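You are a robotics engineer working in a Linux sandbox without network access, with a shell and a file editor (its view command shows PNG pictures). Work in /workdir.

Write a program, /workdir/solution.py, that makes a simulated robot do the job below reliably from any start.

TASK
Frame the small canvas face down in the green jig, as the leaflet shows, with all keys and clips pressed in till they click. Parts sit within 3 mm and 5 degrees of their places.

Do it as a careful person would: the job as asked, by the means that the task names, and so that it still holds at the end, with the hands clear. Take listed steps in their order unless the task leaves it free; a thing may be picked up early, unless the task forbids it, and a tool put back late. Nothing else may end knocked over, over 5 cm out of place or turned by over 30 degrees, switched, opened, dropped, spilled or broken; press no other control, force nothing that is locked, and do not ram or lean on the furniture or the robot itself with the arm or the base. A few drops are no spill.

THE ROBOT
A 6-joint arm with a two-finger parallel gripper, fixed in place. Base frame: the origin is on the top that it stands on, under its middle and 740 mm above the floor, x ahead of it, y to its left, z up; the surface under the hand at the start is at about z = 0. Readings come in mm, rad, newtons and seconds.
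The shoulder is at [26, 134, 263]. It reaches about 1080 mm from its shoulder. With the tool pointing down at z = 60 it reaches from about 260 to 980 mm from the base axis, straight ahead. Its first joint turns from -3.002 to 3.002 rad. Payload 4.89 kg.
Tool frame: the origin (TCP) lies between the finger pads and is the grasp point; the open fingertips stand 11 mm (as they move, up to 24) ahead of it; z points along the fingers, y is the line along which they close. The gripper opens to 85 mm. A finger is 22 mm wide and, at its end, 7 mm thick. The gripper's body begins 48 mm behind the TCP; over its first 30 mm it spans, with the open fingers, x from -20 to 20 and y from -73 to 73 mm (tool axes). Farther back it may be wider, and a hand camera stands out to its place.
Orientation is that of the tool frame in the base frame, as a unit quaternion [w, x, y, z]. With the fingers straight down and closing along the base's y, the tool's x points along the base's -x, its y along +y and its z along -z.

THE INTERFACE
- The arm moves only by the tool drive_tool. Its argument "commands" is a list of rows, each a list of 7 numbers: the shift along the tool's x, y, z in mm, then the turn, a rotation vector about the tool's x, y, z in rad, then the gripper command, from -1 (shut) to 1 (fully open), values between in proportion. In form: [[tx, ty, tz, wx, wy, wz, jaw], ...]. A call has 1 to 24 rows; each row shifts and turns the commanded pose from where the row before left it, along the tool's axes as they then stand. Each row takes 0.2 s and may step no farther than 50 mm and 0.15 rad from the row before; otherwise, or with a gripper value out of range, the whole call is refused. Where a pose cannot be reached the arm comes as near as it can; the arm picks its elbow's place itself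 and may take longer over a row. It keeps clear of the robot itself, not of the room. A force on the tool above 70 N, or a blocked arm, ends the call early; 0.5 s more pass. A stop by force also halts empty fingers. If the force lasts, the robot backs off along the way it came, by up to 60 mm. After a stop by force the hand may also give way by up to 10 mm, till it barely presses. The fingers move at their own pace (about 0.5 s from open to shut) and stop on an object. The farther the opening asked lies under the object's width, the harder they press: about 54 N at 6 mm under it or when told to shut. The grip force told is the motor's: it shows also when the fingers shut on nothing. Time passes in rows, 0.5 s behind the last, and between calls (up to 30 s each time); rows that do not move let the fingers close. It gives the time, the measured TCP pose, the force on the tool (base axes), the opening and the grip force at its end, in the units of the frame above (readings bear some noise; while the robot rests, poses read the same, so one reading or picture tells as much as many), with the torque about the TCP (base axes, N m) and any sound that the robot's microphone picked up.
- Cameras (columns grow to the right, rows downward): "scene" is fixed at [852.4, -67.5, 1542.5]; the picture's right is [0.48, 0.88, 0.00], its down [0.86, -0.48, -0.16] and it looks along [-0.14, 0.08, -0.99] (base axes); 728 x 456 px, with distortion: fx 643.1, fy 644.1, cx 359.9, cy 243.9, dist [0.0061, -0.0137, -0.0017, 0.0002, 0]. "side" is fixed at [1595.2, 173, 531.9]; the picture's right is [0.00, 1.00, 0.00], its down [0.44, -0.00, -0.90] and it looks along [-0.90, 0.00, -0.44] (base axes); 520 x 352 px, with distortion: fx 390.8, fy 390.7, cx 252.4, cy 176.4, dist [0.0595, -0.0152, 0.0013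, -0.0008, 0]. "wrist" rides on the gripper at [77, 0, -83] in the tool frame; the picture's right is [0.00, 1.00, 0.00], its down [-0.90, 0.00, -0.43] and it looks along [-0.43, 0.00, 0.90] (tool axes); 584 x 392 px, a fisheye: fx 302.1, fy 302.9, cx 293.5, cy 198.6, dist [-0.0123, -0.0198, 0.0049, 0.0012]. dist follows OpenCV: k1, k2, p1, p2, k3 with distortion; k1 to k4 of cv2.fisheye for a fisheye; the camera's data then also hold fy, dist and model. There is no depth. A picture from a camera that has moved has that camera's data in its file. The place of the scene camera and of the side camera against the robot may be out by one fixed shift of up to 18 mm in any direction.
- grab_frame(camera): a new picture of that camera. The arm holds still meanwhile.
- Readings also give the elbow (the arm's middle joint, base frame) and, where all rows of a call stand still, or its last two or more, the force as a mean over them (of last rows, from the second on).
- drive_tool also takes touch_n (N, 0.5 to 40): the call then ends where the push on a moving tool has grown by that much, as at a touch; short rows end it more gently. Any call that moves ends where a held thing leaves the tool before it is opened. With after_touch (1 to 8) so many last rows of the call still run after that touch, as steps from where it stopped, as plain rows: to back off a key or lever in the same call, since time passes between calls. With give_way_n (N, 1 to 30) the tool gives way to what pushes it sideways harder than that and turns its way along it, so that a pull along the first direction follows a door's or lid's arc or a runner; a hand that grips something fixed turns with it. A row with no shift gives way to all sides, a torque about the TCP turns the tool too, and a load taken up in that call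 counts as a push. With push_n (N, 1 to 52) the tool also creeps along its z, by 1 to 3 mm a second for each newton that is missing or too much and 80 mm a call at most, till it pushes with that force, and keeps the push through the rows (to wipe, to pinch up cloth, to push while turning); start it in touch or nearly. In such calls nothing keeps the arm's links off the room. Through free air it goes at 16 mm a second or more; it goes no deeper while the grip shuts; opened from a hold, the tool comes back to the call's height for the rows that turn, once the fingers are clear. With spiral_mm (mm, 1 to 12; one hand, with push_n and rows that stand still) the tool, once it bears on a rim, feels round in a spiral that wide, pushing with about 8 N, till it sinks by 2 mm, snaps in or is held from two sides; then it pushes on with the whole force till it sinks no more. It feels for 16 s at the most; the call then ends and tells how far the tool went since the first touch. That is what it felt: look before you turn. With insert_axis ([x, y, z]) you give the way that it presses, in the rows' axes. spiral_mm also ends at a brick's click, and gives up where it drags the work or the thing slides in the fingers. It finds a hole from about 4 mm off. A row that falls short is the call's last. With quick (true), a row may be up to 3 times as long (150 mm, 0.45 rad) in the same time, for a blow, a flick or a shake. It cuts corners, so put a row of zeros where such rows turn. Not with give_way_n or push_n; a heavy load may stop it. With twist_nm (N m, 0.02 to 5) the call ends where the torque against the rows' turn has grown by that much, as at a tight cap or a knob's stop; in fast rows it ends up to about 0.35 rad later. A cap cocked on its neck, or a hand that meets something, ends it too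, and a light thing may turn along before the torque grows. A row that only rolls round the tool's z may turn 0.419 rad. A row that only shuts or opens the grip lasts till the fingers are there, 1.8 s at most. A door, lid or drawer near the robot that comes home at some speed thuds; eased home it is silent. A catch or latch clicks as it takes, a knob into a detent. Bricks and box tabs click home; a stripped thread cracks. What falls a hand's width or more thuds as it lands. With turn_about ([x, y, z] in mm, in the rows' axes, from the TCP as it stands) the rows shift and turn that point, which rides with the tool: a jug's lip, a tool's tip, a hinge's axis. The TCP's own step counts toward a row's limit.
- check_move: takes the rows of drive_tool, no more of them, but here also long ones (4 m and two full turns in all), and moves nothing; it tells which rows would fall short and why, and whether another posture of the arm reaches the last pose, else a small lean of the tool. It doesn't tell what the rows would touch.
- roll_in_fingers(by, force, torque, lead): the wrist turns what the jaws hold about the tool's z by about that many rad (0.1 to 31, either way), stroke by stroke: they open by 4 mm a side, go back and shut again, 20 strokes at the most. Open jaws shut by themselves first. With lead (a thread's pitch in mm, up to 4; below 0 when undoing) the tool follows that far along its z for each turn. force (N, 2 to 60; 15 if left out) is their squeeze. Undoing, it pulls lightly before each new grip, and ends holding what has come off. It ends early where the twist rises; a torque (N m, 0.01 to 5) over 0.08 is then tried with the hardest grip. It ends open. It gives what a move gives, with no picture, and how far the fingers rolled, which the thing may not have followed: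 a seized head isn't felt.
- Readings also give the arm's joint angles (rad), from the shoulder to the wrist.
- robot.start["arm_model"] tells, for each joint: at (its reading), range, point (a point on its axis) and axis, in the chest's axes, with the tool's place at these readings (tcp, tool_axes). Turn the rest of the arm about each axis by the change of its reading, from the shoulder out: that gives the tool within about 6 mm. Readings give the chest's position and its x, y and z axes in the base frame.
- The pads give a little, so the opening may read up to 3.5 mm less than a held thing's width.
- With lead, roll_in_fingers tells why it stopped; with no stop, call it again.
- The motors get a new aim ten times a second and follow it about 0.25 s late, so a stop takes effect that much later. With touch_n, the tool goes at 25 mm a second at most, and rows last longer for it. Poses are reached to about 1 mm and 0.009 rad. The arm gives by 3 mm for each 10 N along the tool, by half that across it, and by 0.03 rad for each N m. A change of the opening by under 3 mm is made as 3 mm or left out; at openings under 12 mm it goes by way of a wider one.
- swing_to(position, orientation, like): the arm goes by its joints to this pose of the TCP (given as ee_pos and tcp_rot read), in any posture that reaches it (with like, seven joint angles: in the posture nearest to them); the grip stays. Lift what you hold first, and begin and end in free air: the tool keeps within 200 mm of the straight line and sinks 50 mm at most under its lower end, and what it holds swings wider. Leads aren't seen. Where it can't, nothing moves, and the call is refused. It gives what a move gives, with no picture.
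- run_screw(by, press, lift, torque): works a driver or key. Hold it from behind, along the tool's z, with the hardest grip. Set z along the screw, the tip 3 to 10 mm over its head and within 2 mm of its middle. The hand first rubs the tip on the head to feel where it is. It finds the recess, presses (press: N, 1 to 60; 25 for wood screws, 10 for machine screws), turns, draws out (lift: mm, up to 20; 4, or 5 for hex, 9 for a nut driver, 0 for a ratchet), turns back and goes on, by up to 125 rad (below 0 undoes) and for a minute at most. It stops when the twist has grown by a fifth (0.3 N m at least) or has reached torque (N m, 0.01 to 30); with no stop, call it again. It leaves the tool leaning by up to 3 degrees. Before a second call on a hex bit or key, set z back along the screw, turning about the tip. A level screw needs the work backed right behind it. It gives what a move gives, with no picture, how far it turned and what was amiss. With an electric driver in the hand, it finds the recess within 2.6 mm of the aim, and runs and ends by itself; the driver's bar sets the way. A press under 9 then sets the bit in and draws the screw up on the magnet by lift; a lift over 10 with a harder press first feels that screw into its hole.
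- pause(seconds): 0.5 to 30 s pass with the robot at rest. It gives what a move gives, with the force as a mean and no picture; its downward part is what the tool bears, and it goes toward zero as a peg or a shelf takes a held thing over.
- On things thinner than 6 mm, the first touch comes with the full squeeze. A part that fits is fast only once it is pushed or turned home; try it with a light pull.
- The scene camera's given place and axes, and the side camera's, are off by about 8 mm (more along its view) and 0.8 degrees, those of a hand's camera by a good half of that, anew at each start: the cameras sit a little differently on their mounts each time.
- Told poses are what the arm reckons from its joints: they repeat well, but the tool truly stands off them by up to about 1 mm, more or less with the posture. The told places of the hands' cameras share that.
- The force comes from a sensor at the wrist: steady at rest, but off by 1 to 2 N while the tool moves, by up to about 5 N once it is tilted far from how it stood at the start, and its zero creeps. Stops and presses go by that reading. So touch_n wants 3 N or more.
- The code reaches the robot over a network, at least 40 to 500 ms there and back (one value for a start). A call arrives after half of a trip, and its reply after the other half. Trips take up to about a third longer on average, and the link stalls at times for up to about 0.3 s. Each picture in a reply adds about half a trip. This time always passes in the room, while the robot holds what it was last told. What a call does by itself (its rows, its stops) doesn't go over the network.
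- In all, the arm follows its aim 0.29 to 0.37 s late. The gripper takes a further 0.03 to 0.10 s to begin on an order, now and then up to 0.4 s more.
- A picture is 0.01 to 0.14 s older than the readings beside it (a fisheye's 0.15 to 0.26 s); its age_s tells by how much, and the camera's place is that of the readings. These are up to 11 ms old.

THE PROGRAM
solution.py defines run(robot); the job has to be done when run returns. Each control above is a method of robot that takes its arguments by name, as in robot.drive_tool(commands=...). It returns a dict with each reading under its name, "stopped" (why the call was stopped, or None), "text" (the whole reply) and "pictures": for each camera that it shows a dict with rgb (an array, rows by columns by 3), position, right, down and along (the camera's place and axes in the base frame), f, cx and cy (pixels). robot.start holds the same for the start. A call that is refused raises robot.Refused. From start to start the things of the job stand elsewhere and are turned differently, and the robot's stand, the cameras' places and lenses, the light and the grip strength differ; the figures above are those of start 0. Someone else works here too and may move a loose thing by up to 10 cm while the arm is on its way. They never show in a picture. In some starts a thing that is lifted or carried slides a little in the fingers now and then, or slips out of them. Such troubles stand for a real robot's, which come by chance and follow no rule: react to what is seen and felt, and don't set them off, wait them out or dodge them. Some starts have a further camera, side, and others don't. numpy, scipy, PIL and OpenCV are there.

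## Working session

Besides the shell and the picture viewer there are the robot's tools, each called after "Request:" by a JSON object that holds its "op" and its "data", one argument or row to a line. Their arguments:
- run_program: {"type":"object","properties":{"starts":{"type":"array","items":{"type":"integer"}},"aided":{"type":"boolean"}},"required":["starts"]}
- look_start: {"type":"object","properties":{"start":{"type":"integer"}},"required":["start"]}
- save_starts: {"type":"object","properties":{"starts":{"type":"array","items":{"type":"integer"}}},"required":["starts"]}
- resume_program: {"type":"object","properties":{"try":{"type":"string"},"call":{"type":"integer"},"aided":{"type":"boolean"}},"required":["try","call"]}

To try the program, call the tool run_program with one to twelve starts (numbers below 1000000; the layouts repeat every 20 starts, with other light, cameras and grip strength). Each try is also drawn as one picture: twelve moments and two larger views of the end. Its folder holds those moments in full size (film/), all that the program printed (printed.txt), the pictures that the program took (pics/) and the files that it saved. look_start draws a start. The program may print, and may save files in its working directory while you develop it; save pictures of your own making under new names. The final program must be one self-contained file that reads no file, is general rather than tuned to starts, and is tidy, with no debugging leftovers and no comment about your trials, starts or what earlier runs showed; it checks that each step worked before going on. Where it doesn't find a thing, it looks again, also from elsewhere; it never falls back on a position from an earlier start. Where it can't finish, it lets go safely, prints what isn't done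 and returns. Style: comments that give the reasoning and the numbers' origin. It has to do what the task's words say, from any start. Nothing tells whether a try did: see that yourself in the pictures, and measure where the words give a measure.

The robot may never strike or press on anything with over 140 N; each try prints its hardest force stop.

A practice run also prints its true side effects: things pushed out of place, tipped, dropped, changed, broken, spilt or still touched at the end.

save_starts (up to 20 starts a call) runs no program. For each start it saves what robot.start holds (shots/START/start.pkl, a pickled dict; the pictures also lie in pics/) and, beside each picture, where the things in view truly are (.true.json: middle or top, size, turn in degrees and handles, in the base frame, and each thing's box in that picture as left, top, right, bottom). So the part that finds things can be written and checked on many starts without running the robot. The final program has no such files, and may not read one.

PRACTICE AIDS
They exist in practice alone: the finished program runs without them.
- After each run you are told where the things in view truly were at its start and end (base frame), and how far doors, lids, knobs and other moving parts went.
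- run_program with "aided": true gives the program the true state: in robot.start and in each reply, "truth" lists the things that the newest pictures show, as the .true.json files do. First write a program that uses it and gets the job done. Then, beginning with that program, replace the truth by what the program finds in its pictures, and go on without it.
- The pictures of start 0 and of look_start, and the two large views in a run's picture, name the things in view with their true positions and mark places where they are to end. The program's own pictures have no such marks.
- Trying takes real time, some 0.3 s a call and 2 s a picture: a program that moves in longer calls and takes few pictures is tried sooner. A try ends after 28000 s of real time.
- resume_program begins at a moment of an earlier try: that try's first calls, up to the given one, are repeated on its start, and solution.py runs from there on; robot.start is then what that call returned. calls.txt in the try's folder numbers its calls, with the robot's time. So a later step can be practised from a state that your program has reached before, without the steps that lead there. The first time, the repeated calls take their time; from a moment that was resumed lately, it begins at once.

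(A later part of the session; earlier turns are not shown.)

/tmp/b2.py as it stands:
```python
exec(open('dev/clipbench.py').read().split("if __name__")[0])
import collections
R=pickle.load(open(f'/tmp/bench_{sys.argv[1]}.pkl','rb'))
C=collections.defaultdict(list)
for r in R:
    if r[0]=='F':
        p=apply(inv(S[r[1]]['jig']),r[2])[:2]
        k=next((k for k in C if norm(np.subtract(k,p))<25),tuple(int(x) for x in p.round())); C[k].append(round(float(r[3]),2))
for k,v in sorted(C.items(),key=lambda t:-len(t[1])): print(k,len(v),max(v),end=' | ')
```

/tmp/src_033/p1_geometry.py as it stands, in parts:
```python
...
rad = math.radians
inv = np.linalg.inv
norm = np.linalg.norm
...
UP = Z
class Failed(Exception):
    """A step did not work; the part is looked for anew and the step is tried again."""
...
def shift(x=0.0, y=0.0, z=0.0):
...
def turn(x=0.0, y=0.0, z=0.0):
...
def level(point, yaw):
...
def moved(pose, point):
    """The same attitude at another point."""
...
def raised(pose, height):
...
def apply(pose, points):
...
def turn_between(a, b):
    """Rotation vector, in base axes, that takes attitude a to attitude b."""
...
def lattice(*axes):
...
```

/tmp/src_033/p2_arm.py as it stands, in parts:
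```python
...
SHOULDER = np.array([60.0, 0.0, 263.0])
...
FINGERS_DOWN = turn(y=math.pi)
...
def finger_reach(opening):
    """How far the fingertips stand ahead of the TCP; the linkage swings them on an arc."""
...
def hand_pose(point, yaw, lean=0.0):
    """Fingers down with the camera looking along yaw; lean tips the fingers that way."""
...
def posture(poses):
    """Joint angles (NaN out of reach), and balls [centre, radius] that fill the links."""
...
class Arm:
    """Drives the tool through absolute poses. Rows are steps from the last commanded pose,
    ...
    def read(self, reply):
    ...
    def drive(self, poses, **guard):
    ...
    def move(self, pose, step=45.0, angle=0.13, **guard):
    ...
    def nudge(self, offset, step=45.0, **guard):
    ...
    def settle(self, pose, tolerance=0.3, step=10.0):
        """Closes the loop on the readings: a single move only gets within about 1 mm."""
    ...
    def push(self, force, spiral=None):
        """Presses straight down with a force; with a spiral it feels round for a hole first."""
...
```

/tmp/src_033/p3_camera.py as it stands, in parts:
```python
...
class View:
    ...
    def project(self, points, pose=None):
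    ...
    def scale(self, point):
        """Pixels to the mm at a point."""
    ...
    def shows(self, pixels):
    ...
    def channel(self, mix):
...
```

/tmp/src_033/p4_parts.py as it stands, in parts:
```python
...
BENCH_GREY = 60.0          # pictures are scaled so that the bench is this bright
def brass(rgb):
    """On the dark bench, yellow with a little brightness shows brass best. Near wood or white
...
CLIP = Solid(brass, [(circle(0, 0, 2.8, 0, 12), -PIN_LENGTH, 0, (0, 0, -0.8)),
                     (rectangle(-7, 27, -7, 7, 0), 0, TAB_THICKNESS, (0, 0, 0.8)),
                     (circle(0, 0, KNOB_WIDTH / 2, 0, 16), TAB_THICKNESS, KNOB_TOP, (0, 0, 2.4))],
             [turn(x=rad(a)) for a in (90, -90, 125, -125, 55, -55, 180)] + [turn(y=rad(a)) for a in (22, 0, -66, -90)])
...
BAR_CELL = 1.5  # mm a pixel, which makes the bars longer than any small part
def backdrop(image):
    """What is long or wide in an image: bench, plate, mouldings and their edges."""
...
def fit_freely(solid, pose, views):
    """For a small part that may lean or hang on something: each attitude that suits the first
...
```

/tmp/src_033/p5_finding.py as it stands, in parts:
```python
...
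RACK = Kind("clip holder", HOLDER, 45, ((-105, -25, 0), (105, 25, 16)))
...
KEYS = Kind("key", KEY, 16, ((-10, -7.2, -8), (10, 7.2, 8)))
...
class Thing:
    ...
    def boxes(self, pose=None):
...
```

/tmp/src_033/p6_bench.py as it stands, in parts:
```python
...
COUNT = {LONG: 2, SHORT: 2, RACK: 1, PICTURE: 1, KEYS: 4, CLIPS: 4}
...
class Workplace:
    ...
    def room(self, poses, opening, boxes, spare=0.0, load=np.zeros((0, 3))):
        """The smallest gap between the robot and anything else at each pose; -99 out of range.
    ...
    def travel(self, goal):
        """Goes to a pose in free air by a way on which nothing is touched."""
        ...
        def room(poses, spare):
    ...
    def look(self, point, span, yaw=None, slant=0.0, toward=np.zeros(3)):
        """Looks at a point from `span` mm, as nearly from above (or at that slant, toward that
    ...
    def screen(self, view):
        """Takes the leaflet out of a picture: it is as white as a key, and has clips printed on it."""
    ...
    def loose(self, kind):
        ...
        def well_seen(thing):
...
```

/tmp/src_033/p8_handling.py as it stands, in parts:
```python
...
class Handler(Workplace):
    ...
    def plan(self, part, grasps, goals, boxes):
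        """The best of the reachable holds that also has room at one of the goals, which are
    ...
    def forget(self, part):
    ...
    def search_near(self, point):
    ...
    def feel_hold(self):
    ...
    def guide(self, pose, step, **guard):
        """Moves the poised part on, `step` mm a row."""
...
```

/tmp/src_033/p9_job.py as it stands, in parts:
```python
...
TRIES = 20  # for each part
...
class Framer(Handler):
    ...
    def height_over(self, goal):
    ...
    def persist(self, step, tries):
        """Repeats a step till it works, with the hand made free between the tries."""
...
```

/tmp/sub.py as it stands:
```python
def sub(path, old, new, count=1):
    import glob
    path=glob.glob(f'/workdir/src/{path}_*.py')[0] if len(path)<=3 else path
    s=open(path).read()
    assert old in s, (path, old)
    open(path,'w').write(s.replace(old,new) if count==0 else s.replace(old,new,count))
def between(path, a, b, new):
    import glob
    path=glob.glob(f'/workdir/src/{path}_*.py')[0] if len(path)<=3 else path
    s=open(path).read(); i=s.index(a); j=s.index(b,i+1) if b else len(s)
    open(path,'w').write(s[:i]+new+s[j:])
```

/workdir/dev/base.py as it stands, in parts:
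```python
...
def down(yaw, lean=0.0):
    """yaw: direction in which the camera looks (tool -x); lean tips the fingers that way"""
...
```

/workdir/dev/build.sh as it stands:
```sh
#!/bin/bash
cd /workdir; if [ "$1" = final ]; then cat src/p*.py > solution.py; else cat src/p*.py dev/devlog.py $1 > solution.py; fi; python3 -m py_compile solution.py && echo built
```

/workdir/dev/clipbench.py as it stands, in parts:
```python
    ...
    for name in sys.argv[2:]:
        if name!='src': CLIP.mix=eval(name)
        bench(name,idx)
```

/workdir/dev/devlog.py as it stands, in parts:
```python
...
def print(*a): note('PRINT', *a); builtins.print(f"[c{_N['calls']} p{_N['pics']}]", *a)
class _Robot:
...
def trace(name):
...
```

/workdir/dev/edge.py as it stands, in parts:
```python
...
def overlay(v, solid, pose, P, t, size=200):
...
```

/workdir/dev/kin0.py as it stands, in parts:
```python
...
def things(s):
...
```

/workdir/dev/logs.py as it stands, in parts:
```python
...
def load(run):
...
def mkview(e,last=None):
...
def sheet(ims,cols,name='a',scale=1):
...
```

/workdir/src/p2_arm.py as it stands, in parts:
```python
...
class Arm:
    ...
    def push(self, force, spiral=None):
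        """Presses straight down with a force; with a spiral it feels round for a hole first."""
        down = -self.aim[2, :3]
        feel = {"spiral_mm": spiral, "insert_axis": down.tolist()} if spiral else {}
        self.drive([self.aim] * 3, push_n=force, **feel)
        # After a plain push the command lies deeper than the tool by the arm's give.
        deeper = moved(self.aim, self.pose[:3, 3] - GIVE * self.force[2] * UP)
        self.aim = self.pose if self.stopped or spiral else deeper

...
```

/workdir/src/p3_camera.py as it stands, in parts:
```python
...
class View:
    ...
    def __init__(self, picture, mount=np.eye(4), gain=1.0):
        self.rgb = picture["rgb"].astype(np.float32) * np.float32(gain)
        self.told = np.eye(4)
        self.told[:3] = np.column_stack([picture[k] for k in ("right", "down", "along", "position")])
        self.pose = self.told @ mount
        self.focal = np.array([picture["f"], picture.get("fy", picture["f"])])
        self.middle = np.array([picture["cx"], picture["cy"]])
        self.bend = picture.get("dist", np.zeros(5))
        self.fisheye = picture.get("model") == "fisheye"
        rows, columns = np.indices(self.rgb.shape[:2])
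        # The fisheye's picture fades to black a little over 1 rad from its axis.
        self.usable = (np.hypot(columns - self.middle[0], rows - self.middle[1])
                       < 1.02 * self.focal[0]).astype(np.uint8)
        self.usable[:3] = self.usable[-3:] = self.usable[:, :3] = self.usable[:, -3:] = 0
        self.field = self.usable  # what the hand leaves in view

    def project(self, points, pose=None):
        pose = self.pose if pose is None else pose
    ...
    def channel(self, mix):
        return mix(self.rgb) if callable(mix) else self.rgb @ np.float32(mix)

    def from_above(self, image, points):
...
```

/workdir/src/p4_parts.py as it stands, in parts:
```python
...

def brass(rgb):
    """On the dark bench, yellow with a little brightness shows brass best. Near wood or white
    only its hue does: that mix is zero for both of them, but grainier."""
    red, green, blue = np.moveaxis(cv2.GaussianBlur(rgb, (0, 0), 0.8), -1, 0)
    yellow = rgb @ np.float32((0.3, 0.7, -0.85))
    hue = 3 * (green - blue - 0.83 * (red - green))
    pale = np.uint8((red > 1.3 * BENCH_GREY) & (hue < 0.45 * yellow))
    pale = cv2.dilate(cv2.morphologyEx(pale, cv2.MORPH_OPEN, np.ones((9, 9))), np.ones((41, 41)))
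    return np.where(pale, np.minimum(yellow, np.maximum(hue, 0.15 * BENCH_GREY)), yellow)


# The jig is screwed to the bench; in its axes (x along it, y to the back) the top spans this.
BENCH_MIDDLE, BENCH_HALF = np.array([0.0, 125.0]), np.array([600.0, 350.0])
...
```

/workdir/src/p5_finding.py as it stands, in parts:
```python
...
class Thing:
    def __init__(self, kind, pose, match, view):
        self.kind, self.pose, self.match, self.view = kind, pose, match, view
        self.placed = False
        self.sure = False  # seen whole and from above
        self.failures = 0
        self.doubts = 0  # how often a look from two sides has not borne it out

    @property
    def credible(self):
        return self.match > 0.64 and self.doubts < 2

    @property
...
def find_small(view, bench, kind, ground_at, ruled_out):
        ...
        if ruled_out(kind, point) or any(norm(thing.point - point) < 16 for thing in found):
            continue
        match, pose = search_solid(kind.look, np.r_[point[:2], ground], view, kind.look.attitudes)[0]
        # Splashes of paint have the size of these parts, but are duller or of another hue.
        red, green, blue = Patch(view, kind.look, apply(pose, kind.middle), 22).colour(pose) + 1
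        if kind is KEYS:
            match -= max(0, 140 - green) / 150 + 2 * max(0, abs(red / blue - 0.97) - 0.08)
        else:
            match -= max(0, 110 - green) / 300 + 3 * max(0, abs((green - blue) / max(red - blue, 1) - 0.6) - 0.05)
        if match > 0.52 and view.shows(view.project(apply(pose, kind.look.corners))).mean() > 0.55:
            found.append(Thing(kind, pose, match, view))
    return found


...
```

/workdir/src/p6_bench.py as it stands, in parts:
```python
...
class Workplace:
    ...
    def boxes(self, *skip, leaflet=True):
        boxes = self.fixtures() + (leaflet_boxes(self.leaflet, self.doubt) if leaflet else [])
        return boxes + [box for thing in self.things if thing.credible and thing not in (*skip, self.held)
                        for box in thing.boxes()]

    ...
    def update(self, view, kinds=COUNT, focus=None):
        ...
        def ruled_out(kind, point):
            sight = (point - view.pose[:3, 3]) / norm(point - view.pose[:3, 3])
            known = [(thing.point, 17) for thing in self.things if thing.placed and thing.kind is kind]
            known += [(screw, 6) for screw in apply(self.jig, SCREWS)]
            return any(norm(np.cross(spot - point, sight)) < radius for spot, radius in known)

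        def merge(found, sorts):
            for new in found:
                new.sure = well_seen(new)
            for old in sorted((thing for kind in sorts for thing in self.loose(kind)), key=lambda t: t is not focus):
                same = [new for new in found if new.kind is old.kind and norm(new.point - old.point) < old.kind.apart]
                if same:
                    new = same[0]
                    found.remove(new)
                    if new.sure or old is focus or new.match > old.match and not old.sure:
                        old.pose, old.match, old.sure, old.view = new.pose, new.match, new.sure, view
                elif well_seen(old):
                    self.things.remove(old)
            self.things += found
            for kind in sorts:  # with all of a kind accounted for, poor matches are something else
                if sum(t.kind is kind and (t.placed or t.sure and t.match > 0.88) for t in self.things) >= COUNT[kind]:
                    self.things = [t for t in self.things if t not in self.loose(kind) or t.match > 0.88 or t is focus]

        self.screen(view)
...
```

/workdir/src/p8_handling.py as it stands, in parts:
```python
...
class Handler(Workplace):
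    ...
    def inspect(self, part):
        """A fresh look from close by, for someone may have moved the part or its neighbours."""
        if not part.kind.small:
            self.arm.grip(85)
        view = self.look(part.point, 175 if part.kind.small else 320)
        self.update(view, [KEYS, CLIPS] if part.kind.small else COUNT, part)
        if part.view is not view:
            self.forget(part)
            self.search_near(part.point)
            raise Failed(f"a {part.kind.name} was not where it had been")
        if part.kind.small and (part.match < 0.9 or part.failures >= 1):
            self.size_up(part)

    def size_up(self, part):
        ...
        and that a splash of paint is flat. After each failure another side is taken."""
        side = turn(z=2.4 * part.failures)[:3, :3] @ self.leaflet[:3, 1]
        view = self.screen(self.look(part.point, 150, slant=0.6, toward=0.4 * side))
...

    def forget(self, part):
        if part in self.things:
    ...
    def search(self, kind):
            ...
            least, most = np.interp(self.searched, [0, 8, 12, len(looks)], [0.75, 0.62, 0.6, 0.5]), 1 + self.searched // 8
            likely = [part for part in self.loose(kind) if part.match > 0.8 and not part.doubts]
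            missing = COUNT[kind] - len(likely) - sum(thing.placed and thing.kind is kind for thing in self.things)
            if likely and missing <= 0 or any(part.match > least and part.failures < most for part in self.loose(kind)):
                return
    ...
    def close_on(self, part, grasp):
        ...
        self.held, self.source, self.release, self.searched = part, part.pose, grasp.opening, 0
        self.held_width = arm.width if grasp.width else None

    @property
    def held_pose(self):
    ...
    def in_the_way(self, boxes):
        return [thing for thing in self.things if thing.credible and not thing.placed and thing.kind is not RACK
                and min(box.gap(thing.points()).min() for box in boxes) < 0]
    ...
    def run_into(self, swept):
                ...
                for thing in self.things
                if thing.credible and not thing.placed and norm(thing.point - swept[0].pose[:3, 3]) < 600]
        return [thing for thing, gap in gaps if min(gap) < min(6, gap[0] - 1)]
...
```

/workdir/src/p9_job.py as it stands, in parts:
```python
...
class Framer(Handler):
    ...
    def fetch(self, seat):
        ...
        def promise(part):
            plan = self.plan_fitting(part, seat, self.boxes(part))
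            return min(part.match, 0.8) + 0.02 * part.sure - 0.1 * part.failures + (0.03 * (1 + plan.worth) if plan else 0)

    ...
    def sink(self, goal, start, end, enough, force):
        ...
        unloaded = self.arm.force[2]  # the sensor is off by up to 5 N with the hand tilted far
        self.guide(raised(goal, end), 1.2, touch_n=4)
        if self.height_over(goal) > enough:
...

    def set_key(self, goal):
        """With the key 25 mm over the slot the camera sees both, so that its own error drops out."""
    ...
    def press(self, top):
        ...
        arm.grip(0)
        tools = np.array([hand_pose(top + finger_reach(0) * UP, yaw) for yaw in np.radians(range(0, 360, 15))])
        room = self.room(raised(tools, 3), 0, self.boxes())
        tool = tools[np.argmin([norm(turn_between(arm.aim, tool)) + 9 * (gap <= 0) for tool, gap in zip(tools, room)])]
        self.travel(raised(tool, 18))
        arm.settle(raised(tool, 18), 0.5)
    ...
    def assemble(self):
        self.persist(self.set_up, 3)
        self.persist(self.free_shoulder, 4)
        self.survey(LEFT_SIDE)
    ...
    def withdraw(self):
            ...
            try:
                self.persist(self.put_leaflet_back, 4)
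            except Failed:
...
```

Request:
{"op": "resume_program", "data": {
  "try": "033_start27",
  "call": 427
}}

```text
start 27: the program ran to its end; ended at 733 s after 11 calls; force stops 5, the hardest at 70 N; side effects: none; picture: runs/035_start27/film.png
truly, at the start (base frame, mm): long frame moulding middle [356.0, 168.0, 12.0], turned -173.0 degrees; short frame moulding middle [339.0, -2.0, 12.0], turned 179.0 degrees; long frame moulding middle [378.0, 75.0, 12.0], turned -5.0 degrees; short frame moulding middle [379.0, -104.0, 12.0], turned -16.0 degrees; small canvas middle [400.0, 809.0, 9.0], turned 91.0 degrees; dovetail key middle [477.0, 635.0, 8.0], turned -69.0 degrees; canvas clip middle [149.0, 414.0, 7.0], turned -80.0 degrees; dovetail key middle [279.0, 799.0, 8.0], turned 97.0 degrees; canvas clip middle [53.0, 695.0, 7.0], turned -40.0 degrees; dovetail key middle [153.0, 566.0, 8.0], turned -16.0 degrees; canvas clip middle [173.0, 744.0, 17.0], turned 74.0 degrees; dovetail key middle [209.0, 833.0, 8.0], turned -75.0 degrees; canvas clip middle [292.0, 618.0, 7.0], turned -93.0 degrees
truly, at the end (base frame, mm): long frame moulding middle [240.0, 400.0, 24.0], turned -90.0 degrees; short frame moulding middle [344.0, 265.0, 24.0], turned 0.0 degrees; long frame moulding middle [450.0, 400.0, 24.0], turned 90.0 degrees; short frame moulding middle [345.0, 535.0, 24.0], turned 180.0 degrees; small canvas middle [400.0, 809.0, 9.0], turned 91.0 degrees; dovetail key middle [452.0, 262.0, 28.0], turned -180.0 degrees; canvas clip middle [149.0, 414.0, 7.0], turned -80.0 degrees; dovetail key middle [453.0, 538.0, 28.0], turned 90.0 degrees; canvas clip middle [53.0, 695.0, 7.0], turned -40.0 degrees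; dovetail key middle [237.0, 538.0, 28.0], turned 0.0 degrees; canvas clip middle [173.0, 744.0, 17.0], turned 74.0 degrees; dovetail key middle [237.0, 262.0, 28.0], turned -90.0 degrees; canvas clip middle [292.0, 618.0, 7.0], turned -93.0 degrees; leaflet middle [-12.0, 402.0, 133.0], turned 90.0 degrees
[c1 p0] step [236.2, 262.1, 60.6] [-1.1, -0.8, 3.3] [-1.33, -0.7, 3.55] [0.09, -0.12, 0.01] None 
[c2 p0] step [236.5, 262.3, 60.5] [-2.0, -1.1, 6.5] [-1.64, -0.89, 6.63] [0.1, -0.19, 0.01] None 
[c3 p0] step [236.3, 262.4, 60.3] [-0.8, -0.8, 9.5] [-0.95, -0.77, 9.38] [0.09, -0.12, 0.01] None 
[c4 p0] step [235.6, 260.6, 60.8] [-3.8, -3.2, 0.3] [-3.86, -1.24, 12.19] [0.29, -0.39, -0.01] snap stopped in row 3: the force on the tool passed its limit at 70 N (the readings are from after the stop); the commanded pose is now the measured one
[c5 p0] step [236.4, 261.4, 59.6] [-10.1, -5.8, 38.4] [-1.35, -0.9, 6.0] [-0.05, 0.16, -0.01] None 
[c6 p0] step [236.3, 261.4, 59.6] [-0.5, -0.2, 6.7] [-2.78, -1.81, 11.82] [0.19, -0.15, 0.04] None stopped in row 3: the force on the tool passed its limit at 70 N (the readings are from after the stop); the commanded pose is now the measured one
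[c7 p0] step [236.4, 261.6, 59.7] [0.2, 0.4, 2.0] [-1.49, -0.95, 5.63] [0.05, -0.08, 0.02] None stopped in row 3: the force on the tool passed its limit at 70 N (the readings are from after the stop); the commanded pose is now the measured one
[c8 p0] up [236.5, 261.7, 68.2] [-0.6, -0.9, 0.5] None [0.13, -0.06, 0.0] None 
[c9 p0] 8 [236.6, 261.7, 61.0] [-0.7, -1.3, 0.9] [-0.64, -0.81, 0.32] [0.17, -0.07, 0.01] None 
[c10 p0] 14 [237.3, 262.1, 59.4] [-0.6, 0.0, 1.2] [-1.89, -1.48, 6.32] [-0.01, -0.08, 0.0] None stopped in row 3: the force on the tool passed its limit at 70 N (the readings are from after the stop); the commanded pose is now the measured one
[c11 p0] 20 [235.8, 261.1, 61.1] [-3.1, -3.3, -0.9] [-2.55, -1.31, 9.46] [0.28, -0.26, 0.0] None stopped in row 3: the force on the tool passed its limit at 70 N (the readings are from after the stop); the commanded pose is now the measured one
```

```bash
cd /workdir; cat > /tmp/exp.py <<'E'
def run(robot):
    robot=_Robot(robot); arm=Arm(robot); arm.opening=0.0
    top=np.array([237.,262,36]); out=top[:2]-SHOULDER[:2]
    b=posture(arm.pose[None])[0][0,0]
    for lean in (12,24):
        arm.nudge(25*UP)
        tool=hand_pose(top,b+math.pi/2)
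        tool=moved(turn(*rad(lean)*np.cross(UP,[math.cos(b),math.sin(b),0]))@tool,top)
        edge=apply(tool,[(0,s*7,24) for s in(-1,1)]); edge=edge[edge[:,2].argmin()]
        tool=shift(*top-edge)@tool
        arm.move(raised(tool,20)); arm.settle(raised(tool,6)); arm.nudge(-8*UP,1,touch_n=3)
        s=f"lean {lean} joints {posture(tool[None])[0][0]} h {arm.pose[2,3]-tool[2,3]:.1f}"
        for k in range(8):
            arm.drive([raised(arm.aim,-1.2)]*3); arm.aim=raised(arm.aim,-1.2); s+=f" {arm.force[2]:.0f}"
            if arm.stopped: s+=' STOP'; arm.aim=arm.pose; break
        print(s)
    arm.nudge(25*UP)
E
dev/build.sh /tmp/exp.py
```

```text
built
```

Request:
{"op": "resume_program", "data": {
  "try": "033_start27",
  "call": 427
}}

```text
start 27: the program ran to its end; ended at 766 s after 33 calls; force stops 0; side effects: none; picture: runs/036_start27/film.png
truly, at the start (base frame, mm): long frame moulding middle [356.0, 168.0, 12.0], turned -173.0 degrees; short frame moulding middle [339.0, -2.0, 12.0], turned 179.0 degrees; long frame moulding middle [378.0, 75.0, 12.0], turned -5.0 degrees; short frame moulding middle [379.0, -104.0, 12.0], turned -16.0 degrees; small canvas middle [400.0, 809.0, 9.0], turned 91.0 degrees; dovetail key middle [477.0, 635.0, 8.0], turned -69.0 degrees; canvas clip middle [149.0, 414.0, 7.0], turned -80.0 degrees; dovetail key middle [279.0, 799.0, 8.0], turned 97.0 degrees; canvas clip middle [53.0, 695.0, 7.0], turned -40.0 degrees; dovetail key middle [153.0, 566.0, 8.0], turned -16.0 degrees; canvas clip middle [173.0, 744.0, 17.0], turned 74.0 degrees; dovetail key middle [209.0, 833.0, 8.0], turned -75.0 degrees; canvas clip middle [292.0, 618.0, 7.0], turned -93.0 degrees
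truly, at the end (base frame, mm): long frame moulding middle [240.0, 401.0, 24.0], turned -90.0 degrees; short frame moulding middle [345.0, 266.0, 24.0], turned 0.0 degrees; long frame moulding middle [450.0, 399.0, 24.0], turned 90.0 degrees; short frame moulding middle [345.0, 535.0, 24.0], turned 180.0 degrees; small canvas middle [400.0, 809.0, 9.0], turned 91.0 degrees; dovetail key middle [453.0, 262.0, 28.0], turned 180.0 degrees; canvas clip middle [149.0, 414.0, 7.0], turned -80.0 degrees; dovetail key middle [453.0, 537.0, 28.0], turned 91.0 degrees; canvas clip middle [53.0, 695.0, 7.0], turned -40.0 degrees; dovetail key middle [237.0, 538.0, 28.0], turned 0.0 degrees; canvas clip middle [173.0, 744.0, 17.0], turned 74.0 degrees; dovetail key middle [237.0, 263.0, 28.0], turned -90.0 degrees; canvas clip middle [292.0, 618.0, 7.0], turned -93.0 degrees; leaflet middle [-12.0, 402.0, 133.0], turned 90.0 degrees
[c16 p0] lean 12 joints [ 0.54  0.2   2.54  2.53  1.57 -1.57] h -0.0 3 6 10 13 17 21 24 30
[c32 p0] lean 24 joints [ 0.54  0.28  2.39  2.25  1.57 -1.57] h -1.4 3 6 10 17 20 24 27 31
```

```bash
cd /workdir; export OMP_NUM_THREADS=1 OPENBLAS_NUM_THREADS=1; cat > dev/tr.sh <<'E'
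#!/bin/bash
# tr.sh RUN FROMCALL TOCALL
grep -v "> check\|fit fit_freely\|as much as was asked\|fit find_leaflet" /workdir/runs/$1/trace.txt | awk -v a=$2 -v b=$3 '$1>=a && $1<=b' | sed -E 's/ +/ /g; s/ F \[.*\] w/ w/; s/; the commanded.*\[/ [/' | cut -d' ' -f2,4- | cut -c1-${4:-130}
E
chmod +x dev/tr.sh; dev/tr.sh 033_start21 790 920; echo; dev/tr.sh 033_start23 678 760; dev/tr.sh 033_start23 850 1030 | grep -v "recover\|fill" | head -40
```

```text
794 p88 fit take 0.74 [-0.1 -0. 0.2 -0. 0.2 0. ]
794 p88 fit take 0.81 [-0.1 0. -0.1 0. -0. -0. ]
794 p88 close_on <clip [546. 40. 7.] m0.86 f0> <g o16 w0.52>
802 p88 = [556.3 38.5 6.5]/167.2 w 1.7
802 p88 set_down [328. -6.1 7. ]/137.3
804 p88 > stopped in row 10: the held thing left the tool [-0.7 -3.1 1.5]
804 p88 PRINT trying again: stopped in row 10: the held thing left the tool; the commanded pose is now the measured one
804 p88 recover stoppe
805 p88 search_near 
810 p89 fill <seat clip [-136. -0.]>
830 p94 PRINT trying again: what seemed to be a clip does not look like one
830 p94 recover what s
830 p94 fill <seat clip [-136. -0.]>
846 p98 search_near 
850 p99 PRINT trying again: a clip was not where it had been
850 p99 recover a clip
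850 p99 fill <seat clip [-136. -0.]>
858 p101 search_near 
862 p102 PRINT trying again: a clip was not where it had been
862 p102 recover a clip
862 p102 fill <seat clip [-136. -0.]>
874 p105 PRINT trying again: what seemed to be a clip does not look like one
874 p105 recover what s
874 p105 fill <seat clip [-136. -0.]>
878 p106 search_near 
882 p107 PRINT trying again: a clip was not where it had been
882 p107 recover a clip
882 p107 fill <seat clip [-136. -0.]>
906 p112 search_near 
910 p113 PRINT trying again: a clip was not where it had been
910 p113 recover a clip
910 p113 fill <seat clip [-136. -0.]>
914 p114 search_near 
918 p115 PRINT trying again: a clip was not where it had been
918 p115 recover a clip
918 p115 fill <seat clip [-136. -0.]>

678 p74 fit stand_clip 1.00 [ 0.4 -1.2 0. 0. 0. -0. ]
678 p74 sink [ 1. -106. 37.]/60.0 13.0 1.5 
685 p74 > stopped in row 3: the held thing left the tool [1.8 2.4 0.3]
685 p74 PRINT trying again: a clip has slipped in the fingers
685 p74 recover a clip
686 p74 search_near 
691 p75 fill <seat clip [ 0. -106.]>
695 p76 take <clip [ -5. -97. 44.] m0.97 f0> <g o26 w1.36>
700 p77 fit take 0.57 [ 1.3 3.5 0.5 3.9 0. -9.6]
700 p77 fit take 0.67 [-0.5 -2.5 -0.2 -2.4 0. 6.1]
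700 p77 close_on <clip [ -4. -97. 44.] m0.97 f0> <g o26 w1.36>
703 p77 PRINT trying again: the fingers met something beside a clip
703 p77 recover the fi
703 p77 fill <seat clip [ 0. -106.]>
711 p79 take <clip [ -5. -97. 37.] m0.94 f1> <g o26 w1.24>
715 p80 fit take 0.48 [-0.1 0.5 -0. 0.1 -0.1 -4.8]
715 p80 fit take 0.72 [ 0.2 -0.4 0. -0.1 0.1 3.6]
715 p80 close_on <clip [ -5. -97. 37.] m0.94 f1> <g o26 w1.24>
724 p80 = [ -0.5 -105.2 36.2]/118.9 w 14.1
728 p81 fit stand_clip 1.00 [ 1.3 -0.2 0. 0. 0. 0. ]
728 p81 sink [ -0.3 -104.5 37. ]/90.0 13.0 1.5 
731 p81 > stopped in row 3: it sank and bears again, or is held from two sides; the c [633.6 67.4 63.7] [-0.1 0.6 1.1]
731 p81 = True [ -0.6 -105.5 36.3]/89.8 w 14.1
737 p82 tab 134.5 3.26 [([630.0, 77.0, 38.0], 136.0, 0)]
737 p82 press 
745 p82 > snap [636. 69.1 70.9] [-9.3 1.1 25.9]
746 p82 = True -1.099 w 0.0
746 p82 fill <seat clip [136. -0.]>
755 p84 make_way <clip [538. 22. 5.] m0.89 f0> <seat clip [136. -0.]>
755 p84 PRINT trying again: a clip cannot be taken where it lies
755 p84 recover a clip
755 p84 fill <seat clip [136. -0.]>
858 p93 > snap [657.4 239.5 70.9] [-6.8 -1.5 19.2]
859 p93 = True -1.099 w 0.0
867 p95 make_way <clip [540. 22. -1.] m0.86 f1> <seat clip [-136. -0.]>
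867 p95 PRINT trying again: a clip cannot be taken where it lies
875 p97 make_way <clip [538. 22. 5.] m0.91 f2> <seat clip [-136. -0.]>
875 p97 PRINT trying again: a clip cannot be taken where it lies
883 p99 make_way <clip [539. 22. -0.] m0.90 f3> <seat clip [-136. -0.]>
883 p99 PRINT trying again: a clip cannot be taken where it lies
891 p101 make_way <clip [540. 22. -1.] m0.90 f4> <seat clip [-136. -0.]>
891 p101 PRINT trying again: a clip cannot be taken where it lies
899 p103 make_way <clip [538. 22. 5.] m0.94 f5> <seat clip [-136. -0.]>
899 p103 PRINT trying again: a clip cannot be taken where it lies
907 p105 make_way <clip [539. 21. 2.] m0.91 f6> <seat clip [-136. -0.]>
907 p105 PRINT trying again: a clip cannot be taken where it lies
915 p107 make_way <clip [538. 22. 5.] m0.90 f7> <seat clip [-136. -0.]>
915 p107 PRINT trying again: a clip cannot be taken where it lies
923 p109 make_way <clip [539. 21. 1.] m0.88 f8> <seat clip [-136. -0.]>
923 p109 PRINT trying again: a clip cannot be taken where it lies
931 p111 make_way <clip [540. 23. -1.] m0.87 f9> <seat clip [-136. -0.]>
931 p111 PRINT trying again: a clip cannot be taken where it lies
939 p113 take <clip [538. 22. 5.] m0.90 f10> <g o40 w0.32>
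945 p114 fit take 0.75 [-0.6 0. -0.3 0. 2.2 0. ]
945 p114 fit take 0.78 [ 0.7 -0. 0.2 -0. -1.6 -0. ]
945 p114 close_on <clip [538. 22. 5.] m0.90 f10> <g o40 w0.32>
957 p114 = [547.8 22.5 5.2]/175.5 w 11.7
957 p114 set_down [370. 60.3 7.2]/176.0
975 p116 take <clip [358. 60. 6.] m0.93 f10> <g o26 w1.04>
980 p117 fit take 0.94 [-0.3 0. -0.4 0. -1. -0.1]
980 p117 fit take 0.94 [ 0.2 -0. 0.2 -0. 0.5 0. ]
980 p117 close_on <clip [358. 60. 6.] m0.93 f10> <g o26 w1.04>
992 p117 = [365.4 66.3 5.9]/-149.0 w 14.1
992 p117 set_down [368.1 66. 7. ]/-149.3
1788 take <clip [360. 59. 7.] m0.92 f10> <g o26 w0.74>
1802 fit take 0.96 [-0.6 -0. 0.3 0. -0.8 -0. ]
1802 fit take 0.92 [ 0.4 0. -0.2 -0. 0.6 0. ]
1802 close_on <clip [360. 59. 7.] m0.92 f10> <g o26 w0.74>
1816 = [367.6 64.5 6.4]/-149.3 w 14.1
1829 fit stand_clip 1.00 [ 0.2 1. 0. 0. 0. -0. ]
1829 sink [-135.6 0.6 37. ]/-30.0 13.0 1.5 
```

```bash
cd /workdir; export OMP_NUM_THREADS=1 OPENBLAS_NUM_THREADS=1; sed -i 's/cut -d. . -f2,4-/sed "s,^ ,," | cut -d" " -f1,3-/' dev/tr.sh; cat > /tmp/v1.py <<'E'
exec(open('dev/sim.py').read()); exec(open('dev/edge.py').read())
L=load('033_start21'); P=np.array([893.,404,11]); ims=[]
for i in range(88,len(L)):
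    v=mkview(L[i])
    if v.shows(v.project(P)) and v.scale(P)>.6 and len(ims)<12:
        k=[f"{m:.2f}" for n,p,pl,m in L[min(i+1,len(L)-1)]['things'] if n=='clip' and norm(p[:3,3]-P)<30]
        ims.append(overlay(v,CLIP,None,P,f"{i} {k[0] if k else '-'}",110))
sheet(ims,12)
for i in range(88,125): print(i,L[i]['by'].split('<')[1][:6],[(tuple(int(x) for x in apply(inv(L[i]['jig']),p[:3,3])),round(float(m),2)) for n,p,pl,m in L[i]['things'] if n=='clip' and not pl]) if L[i]['by'].startswith(('look<inspect','look<size')) else 0
E
python /tmp/v1.py
```

```text
92 inspec [((427, -1, 12), 0.97)]
93 size_u [((424, 0, 10), 0.6)]
97 inspec [((-227, 69, 10), 0.76)]
100 inspec [((-208, 80, 7), 0.62), ((-7, 191, 10), 0.71)]
103 inspec [((-208, 80, 7), 0.62), ((426, 0, 12), 0.9), ((-189, 68, 10), 0.68), ((14, 183, 7), 0.55)]
104 size_u [((-208, 80, 7), 0.62), ((424, 0, 10), 0.6), ((-189, 68, 10), 0.68), ((14, 183, 7), 0.55)]
105 inspec [((-208, 80, 7), 0.62), ((424, 0, 10), 0.37), ((-189, 68, 10), 0.68), ((14, 183, 7), 0.55)]
111 inspec [((424, 0, 10), 0.37), ((-206, 83, 7), 0.6)]
113 inspec [((424, 0, 10), 0.37), ((-209, 73, 7), 0.65), ((-5, 175, 10), 0.73)]
115 inspec [((424, 0, 10), 0.37), ((-209, 73, 7), 0.65), ((-188, 89, 10), 0.72), ((15, 189, 7), 0.52)]
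117 inspec [((424, 0, 10), 0.37), ((15, 189, 7), 0.52), ((-209, 74, 7), 0.68), ((-4, 175, 10), 0.72)]
119 inspec [((424, 0, 10), 0.37), ((-209, 74, 7), 0.68), ((-189, 89, 10), 0.67)]
121 inspec [((424, 0, 10), 0.37), ((-208, 73, 7), 0.67), ((-5, 176, 10), 0.72)]
123 inspec [((424, 0, 10), 0.37), ((-208, 73, 7), 0.67), ((-188, 88, 10), 0.73)]
```

View /workdir/view/a.jpg

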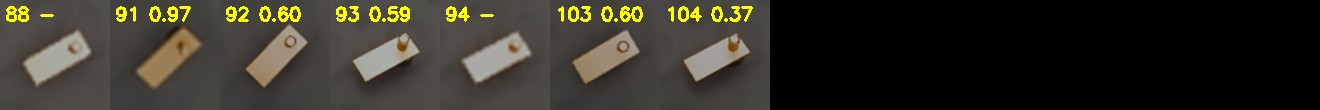

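```bash
cd /workdir; export OMP_NUM_THREADS=1 OPENBLAS_NUM_THREADS=1; cat > /tmp/e15.py <<'E'
exec(open('/tmp/sub.py').read())
between('p4','def brass(rgb):','# The jig is screwed','''def brass(view):
    """Polished brass shows anything from olive to white, so on the dark bench brightness counts.
    Near wood or cloth only its hue does: that mix is zero for both of them, but grainier."""
    red, green, blue = np.moveaxis(cv2.GaussianBlur(view.rgb, (0, 0), 0.8), -1, 0)
    bright, yellow = view.channel((0.3, 0.7, -LUM)), view.channel((0.3, 0.7, -0.85))
    hue = 3 * (green - blue - 0.83 * (red - green))
    pale = np.uint8((red > 1.3 * BENCH_GREY) & (hue < 0.45 * yellow))
    zoom = view.pose[2, 3] / view.focal[0] / BAR_CELL
    pale = cv2.dilate(backdrop(cv2.resize(pale, None, fx=zoom, fy=zoom)), np.ones((25, 25)))
    return np.where(cv2.resize(pale, red.shape[::-1]), np.minimum(yellow, hue).clip(0.15 * BENCH_GREY) + (0.85 - LUM) * BENCH_GREY, bright)


LUM = 0.6
''')
sub('p3','''        return mix(self.rgb) if callable(mix) else self.rgb @ np.float32(mix)
''','''        """The picture in a colour mix: weights for red, green and blue, or a function of the view."""
        if not callable(mix):
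            return self.rgb @ np.float32(mix)
        if mix not in self.channels:
            self.channels[mix] = mix(self)
        return self.channels[mix]
''')
sub('p3','''        self.field = self.usable  # what the hand leaves in view
''','''        self.field = self.usable  # what the hand leaves in view
        self.channels = {}
''')
sub('p5','3 * max(0, abs((green - blue) / max(red - blue, 1) - 0.6) - 0.05)','3 * max(0, abs(green - blue - 0.6 * (red - blue)) / max(red - blue, 50) - 0.05)')
E
python /tmp/e15.py
python - <<'E'
exec(open('dev/sim.py').read())
S=pickle.load(open('/tmp/clipset.pkl','rb'))[::2]
for run,idx in (('033_start21',[88,91,92,93,94,103,104]+list(range(13,20))),('033_start23',[83,94,96,98,100,74,75,77]),('033_start27',[49,50,53,52]),('033_start28',[13,14,15,27,28,30]),('033_start33',range(76,82)),('033_start32',range(84,90))):
    L=load(run); S+=[dict(L[i],run=run,i=i) for i in idx if L[i]['by'].startswith('look<')]
pickle.dump(S,open('/tmp/clipset.pkl','wb')); print(len(S))
E
sed -i "s/if name!='src': CLIP.mix=eval(name)/if name!='src': exec(name)/" dev/clipbench.py
python dev/clipbench.py 1 LUM=.85 LUM=.65 LUM=.4
```

```text
212
LUM=.85 107s | flat n116 miss 0 <.8 3 <.9 9 err 0.8/1.8 | odd n63 miss 6 <.8 21 <.9 32 err 1.0/4.9 | false 146 >.75 29 >.85 13
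LUM=.65 121s | flat n116 miss 0 <.8 3 <.9 8 err 0.8/1.7 | odd n63 miss 6 <.8 20 <.9 31 err 1.0/4.9 | false 257 >.75 108 >.85 32
LUM=.4 124s | flat n116 miss 0 <.8 3 <.9 19 err 0.8/1.9 | odd n63 miss 5 <.8 20 <.9 31 err 1.0/7.4 | false 255 >.75 104 >.85 28
```

```bash
cd /workdir; export OMP_NUM_THREADS=1 OPENBLAS_NUM_THREADS=1; python dev/benchshow.py LUM=.65 "r[0]=='T' and r[3]<.7 or r[0]=='F' and r[3]>.83" 48
```

```text
(no output)
```

View /workdir/view/a.jpg

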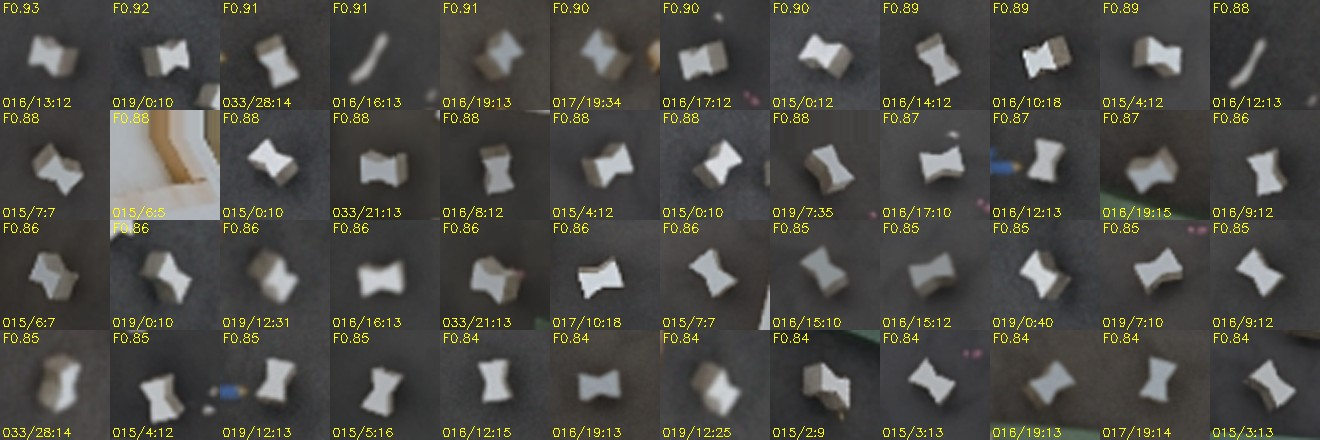

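```bash
cd /workdir; export OMP_NUM_THREADS=1 OPENBLAS_NUM_THREADS=1; cat > /tmp/e16.py <<'E'
exec(open('/tmp/sub.py').read())
sub('p4','''    bright, yellow = view.channel((0.3, 0.7, -LUM)), view.channel((0.3, 0.7, -0.85))
''','''    bright, yellow = view.channel((0.3, 0.7, -0.7)), view.channel((0.3, 0.7, -0.85))
''')
sub('p4','''    return np.where(cv2.resize(pale, red.shape[::-1]), np.minimum(yellow, hue).clip(0.15 * BENCH_GREY) + (0.85 - LUM) * BENCH_GREY, bright)


LUM = 0.6
''','''    on_pale = np.minimum(yellow, hue).clip(0.15 * BENCH_GREY) + 0.15 * BENCH_GREY  # level with the bench
    return np.where(cv2.resize(pale, red.shape[::-1]), on_pale, bright)


''')
sub('p5','''            match -= max(0, 110 - green) / 300 + 3 * max(0, abs(green - blue - 0.6 * (red - blue)) / max(red - blue, 50) - 0.05)
''','''            off_hue = abs(green - blue - 0.6 * (red - blue)) / max(red - blue, 50)
            match -= max(0, 110 - green) / 300 + 3 * max(0, off_hue - 0.05) + max(0, 0.25 - (red - blue) / green)
''')
sub('p6','''            known += [(screw, 6)''','''            known += [(thing.point, 10) for thing in self.things if thing.view is view and thing.kind is KEYS and thing.match > 0.85]
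            known += [(screw, 6)''')
# memory of doubtful spots
sub('p5','''        self.doubts = 0  # how often a look from two sides has not borne it out

    @property
    def credible(self):
        return self.match > 0.64 and self.doubts < 2
''','''        self.best = match  # of all looks so far; splashes of paint stay under 0.85
        self.doubts = 0  # how often a close look has not borne it out

    @property
    def credit(self):
        return self.best - 0.1 * self.doubts

    def seen(self, pose, match):
        self.pose, self.match, self.best = pose, match, max(self.best, match)
        if match > 0.88:
            self.doubts = 0
''')
sub('p6','if thing.credible and thing not in','if thing.credit > 0.66 and thing not in')
sub('p6','''                        old.pose, old.match, old.sure, old.view = new.pose, new.match, new.sure, view
                elif well_seen(old):
                    self.things.remove(old)
''','''                        old.seen(new.pose, new.match)
                        old.sure, old.view = new.sure, view
                elif well_seen(old) and not (old.kind.small and (old.doubts or old is focus)):
                    self.things.remove(old)  # doubtful spots are kept, or they would be found anew
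''')
sub('p6','''                if sum(t.kind is kind and (t.placed or t.sure and t.match > 0.88) for t in self.things) >= COUNT[kind]:
                    self.things = [t for t in self.things if t not in self.loose(kind) or t.match > 0.88 or t is focus]
''','''                if sum(t.kind is kind and (t.placed or t.sure and t.credit > 0.88) for t in self.things) >= COUNT[kind]:
                    self.things = [t for t in self.things
                                   if t not in self.loose(kind) or t.credit > 0.88 or t.doubts or t is focus]
''')
sub('p8','''        if part.view is not view:
            self.forget(part)
            self.search_near(part.point)
            raise Failed(f"a {part.kind.name} was not where it had been")
''','''        if part.view is not view:
            if part.best > 0.85 or not part.kind.small:
                self.forget(part)
                self.search_near(part.point)
            part.doubts, part.failures = part.doubts + 2, part.failures + 2
            raise Failed(f"a {part.kind.name} was not where it had been")
''')
between('p8','        side = turn(z=2.4','    def forget','''        side = turn(z=2.4 * round(part.failures))[:3, :3] @ self.leaflet[:3, 1]
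        view = self.screen(self.look(part.point, 150, slant=0.6, toward=0.4 * side))
        pose, match = fit_freely(part.kind.look, part.pose, [part.view, view])
        # A part in the shade matches badly; once nothing better turns up, the jaws may try it.
        if match < max(0.78 - 0.04 * part.doubts, 0.62):
            part.doubts, part.failures = part.doubts + 1, part.failures + 1
            raise Failed(f"what seemed to be a {part.kind.name} does not look like one")
        # Nothing lies deeper than the bench; such an error is one along the line of sight.
        sight = apply(pose, part.kind.middle) - part.view.pose[:3, 3]
        part.pose = shift(*sight * max(0, -apply(pose, part.kind.look.corners)[:, 2].min()) / sight[2]) @ pose

''')
sub('p8','''            likely = [part for part in self.loose(kind) if part.match > 0.8 and not part.doubts]
''','''            likely = [part for part in self.loose(kind) if part.best > 0.85 and part.doubts < 5]
''')
sub('p8','any(part.match > least and','any(part.best > least and')
sub('p8','if thing.credible and not thing.placed and thing.kind is not RACK','if thing.credit > 0.76 and not thing.placed and thing.kind is not RACK')
sub('p8','if thing.credible and not thing.placed and norm','if thing.credit > 0.76 and not thing.placed and norm')
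sub('p8','''        self.held_width = arm.width if grasp.width else None
''','''        self.held_width = arm.width if grasp.width else None
        part.seen(part.pose, 0.95)
''')
sub('p9','return min(part.match, 0.8) + 0.02 * part.sure - 0.1 * part.failures + (0.03 * (1 + plan.worth) if plan else 0)',
 'return min(part.best, 0.88) + 0.02 * part.sure - 0.06 * part.failures + (0.03 * (1 + plan.worth) if plan else 0)')
sub('p9','self.persist(self.free_shoulder, 4)','self.persist(self.free_shoulder, TRIES)')
sub('p9','self.persist(self.put_leaflet_back, 4)','self.persist(self.put_leaflet_back, 8)')
# sinking
between('p9','        self.guide(raised(goal, end), 1.2','    def set_key','''        if self.guide(raised(goal, end), 1.2, touch_n=4) and self.height_over(goal) > enough:
            self.guide(raised(goal, end), 0.6, touch_n=force + 1)  # on the chamfer it only needs more push
        if self.height_over(goal) > enough:
            self.arm.push(max(force + unloaded, 2.0), spiral=4)
        if self.height_over(goal) > enough:
            self.feel_hold()
            return False
        return True

''')
# pressing
between('p9','        tools = np.array([hand_pose(top + finger_reach(0)','        self.travel(raised(tool, 18))','''        # With its elbow bent by over 2.55 rad the arm chatters on a hard stop. Leaning the hand
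        # by 12 degrees opens the elbow; it then presses with the outer edge of one fingertip.
        tools = np.array([level(top, yaw) @ FINGERS_DOWN @ turn(x=lean) @ shift(y=-7 * np.sign(lean), z=-finger_reach(0))
                          for yaw, lean in lattice(np.radians(range(0, 360, 15)), np.radians([0, -12, 12]))])
        costs = 20 * np.maximum(posture(tools)[0][:, 2] - 2.54, 0) + 50 * (1 + tools[:, 2, 2])
        costs += [0.3 * norm(turn_between(arm.aim, tool)) for tool in tools]
        tool = tools[np.where(self.room(raised(tools, 3), 0, self.boxes()) > 0, costs, 99).argmin()]
''')
sub('p2','''        down = -self.aim[2, :3]
        feel = {"spiral_mm": spiral, "insert_axis": down.tolist()} if spiral else {}
        self.drive([self.aim] * 3, push_n=force, **feel)
''','''        feel = {"spiral_mm": spiral} if spiral else {}
        self.drive([self.aim] * 3, push_n=force, insert_axis=(-self.aim[2, :3]).tolist(), **feel)
''')
E
python /tmp/e16.py; python - <<'E'
exec(open('dev/sim.py').read())
t=level((0,0,0),0)@FINGERS_DOWN@turn(x=rad(12))@shift(y=-7,z=-24); print(apply(t,[(0,7,24),(0,-7,24)]))
E
python dev/clipbench.py 1 src; python /tmp/b2.py src
```

```text
[[  0.     0.     0.  ]
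 [ -0.   -13.69   2.91]]
src 117s | flat n116 miss 0 <.8 3 <.9 8 err 0.8/1.7 | odd n63 miss 6 <.8 21 <.9 32 err 1.0/6.8 | false 168 >.75 2 >.85 0
(-207, 80) 26 0.73 | (36, 183) 21 0.77 | (214, 444) 12 0.77 | (5, 185) 11 0.74 | (175, 190) 4 0.57 | (207, 35) 4 0.56 | (397, 65) 4 0.56 | (167, 214) 4 0.63 | (207, 213) 4 0.65 | (211, -74) 4 0.61 | (118, -88) 4 0.74 | (120, 83) 4 0.73 | (525, 229) 3 0.6 | (261, -99) 3 0.62 | (217, 67) 3 0.57 | (161, -90) 3 0.65 | (225, -34) 3 0.64 | (126, 17) 3 0.61 | (173, 81) 2 0.63 | (246, 113) 2 0.56 | (238, 254) 2 0.6 | (298, 398) 2 0.68 | (-126, -62) 2 0.53 | (-296, 74) 2 0.57 | (316, 252) 2 0.56 | (389, -22) 2 0.68 | (268, 272) 1 0.55 | (68, 168) 1 0.56 | (430, 89) 1 0.59 | (511, 105) 1 0.59 | (269, 395) 1 0.57 | (85, 228) 1 0.56 | (301, 373) 1 0.52 | (364, -166) 1 0.65 | (337, 321) 1 0.54 | (238, -129) 1 0.58 | (465, 53) 1 0.52 | (308, 56) 1 0.56 | (128, 213) 1 0.52 | (270, 80) 1 0.53 | (351, 250) 1 0.64 | (248, 300) 1 0.56 | (529, 129) 1 0.55 | (53, 214) 1 0.57 | (491, 238) 1 0.52 | (90, 198) 1 0.54 | (117, -252) 1 0.66 | (392, 110) 1 0.56 | (92, 78) 1 0.7 | (-91, -46) 1 0.72 | (-499, 27) 1 0.55 | (117, -57) 1 0.54 | (119, 43) 1 0.6 | (-255, 88) 1 0.56 | (157, -60) 1 0.54 | (35, -207) 1 0.64 | (-268, 148) 1 0.6 | (-91, 41) 1 0.54 | 
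```

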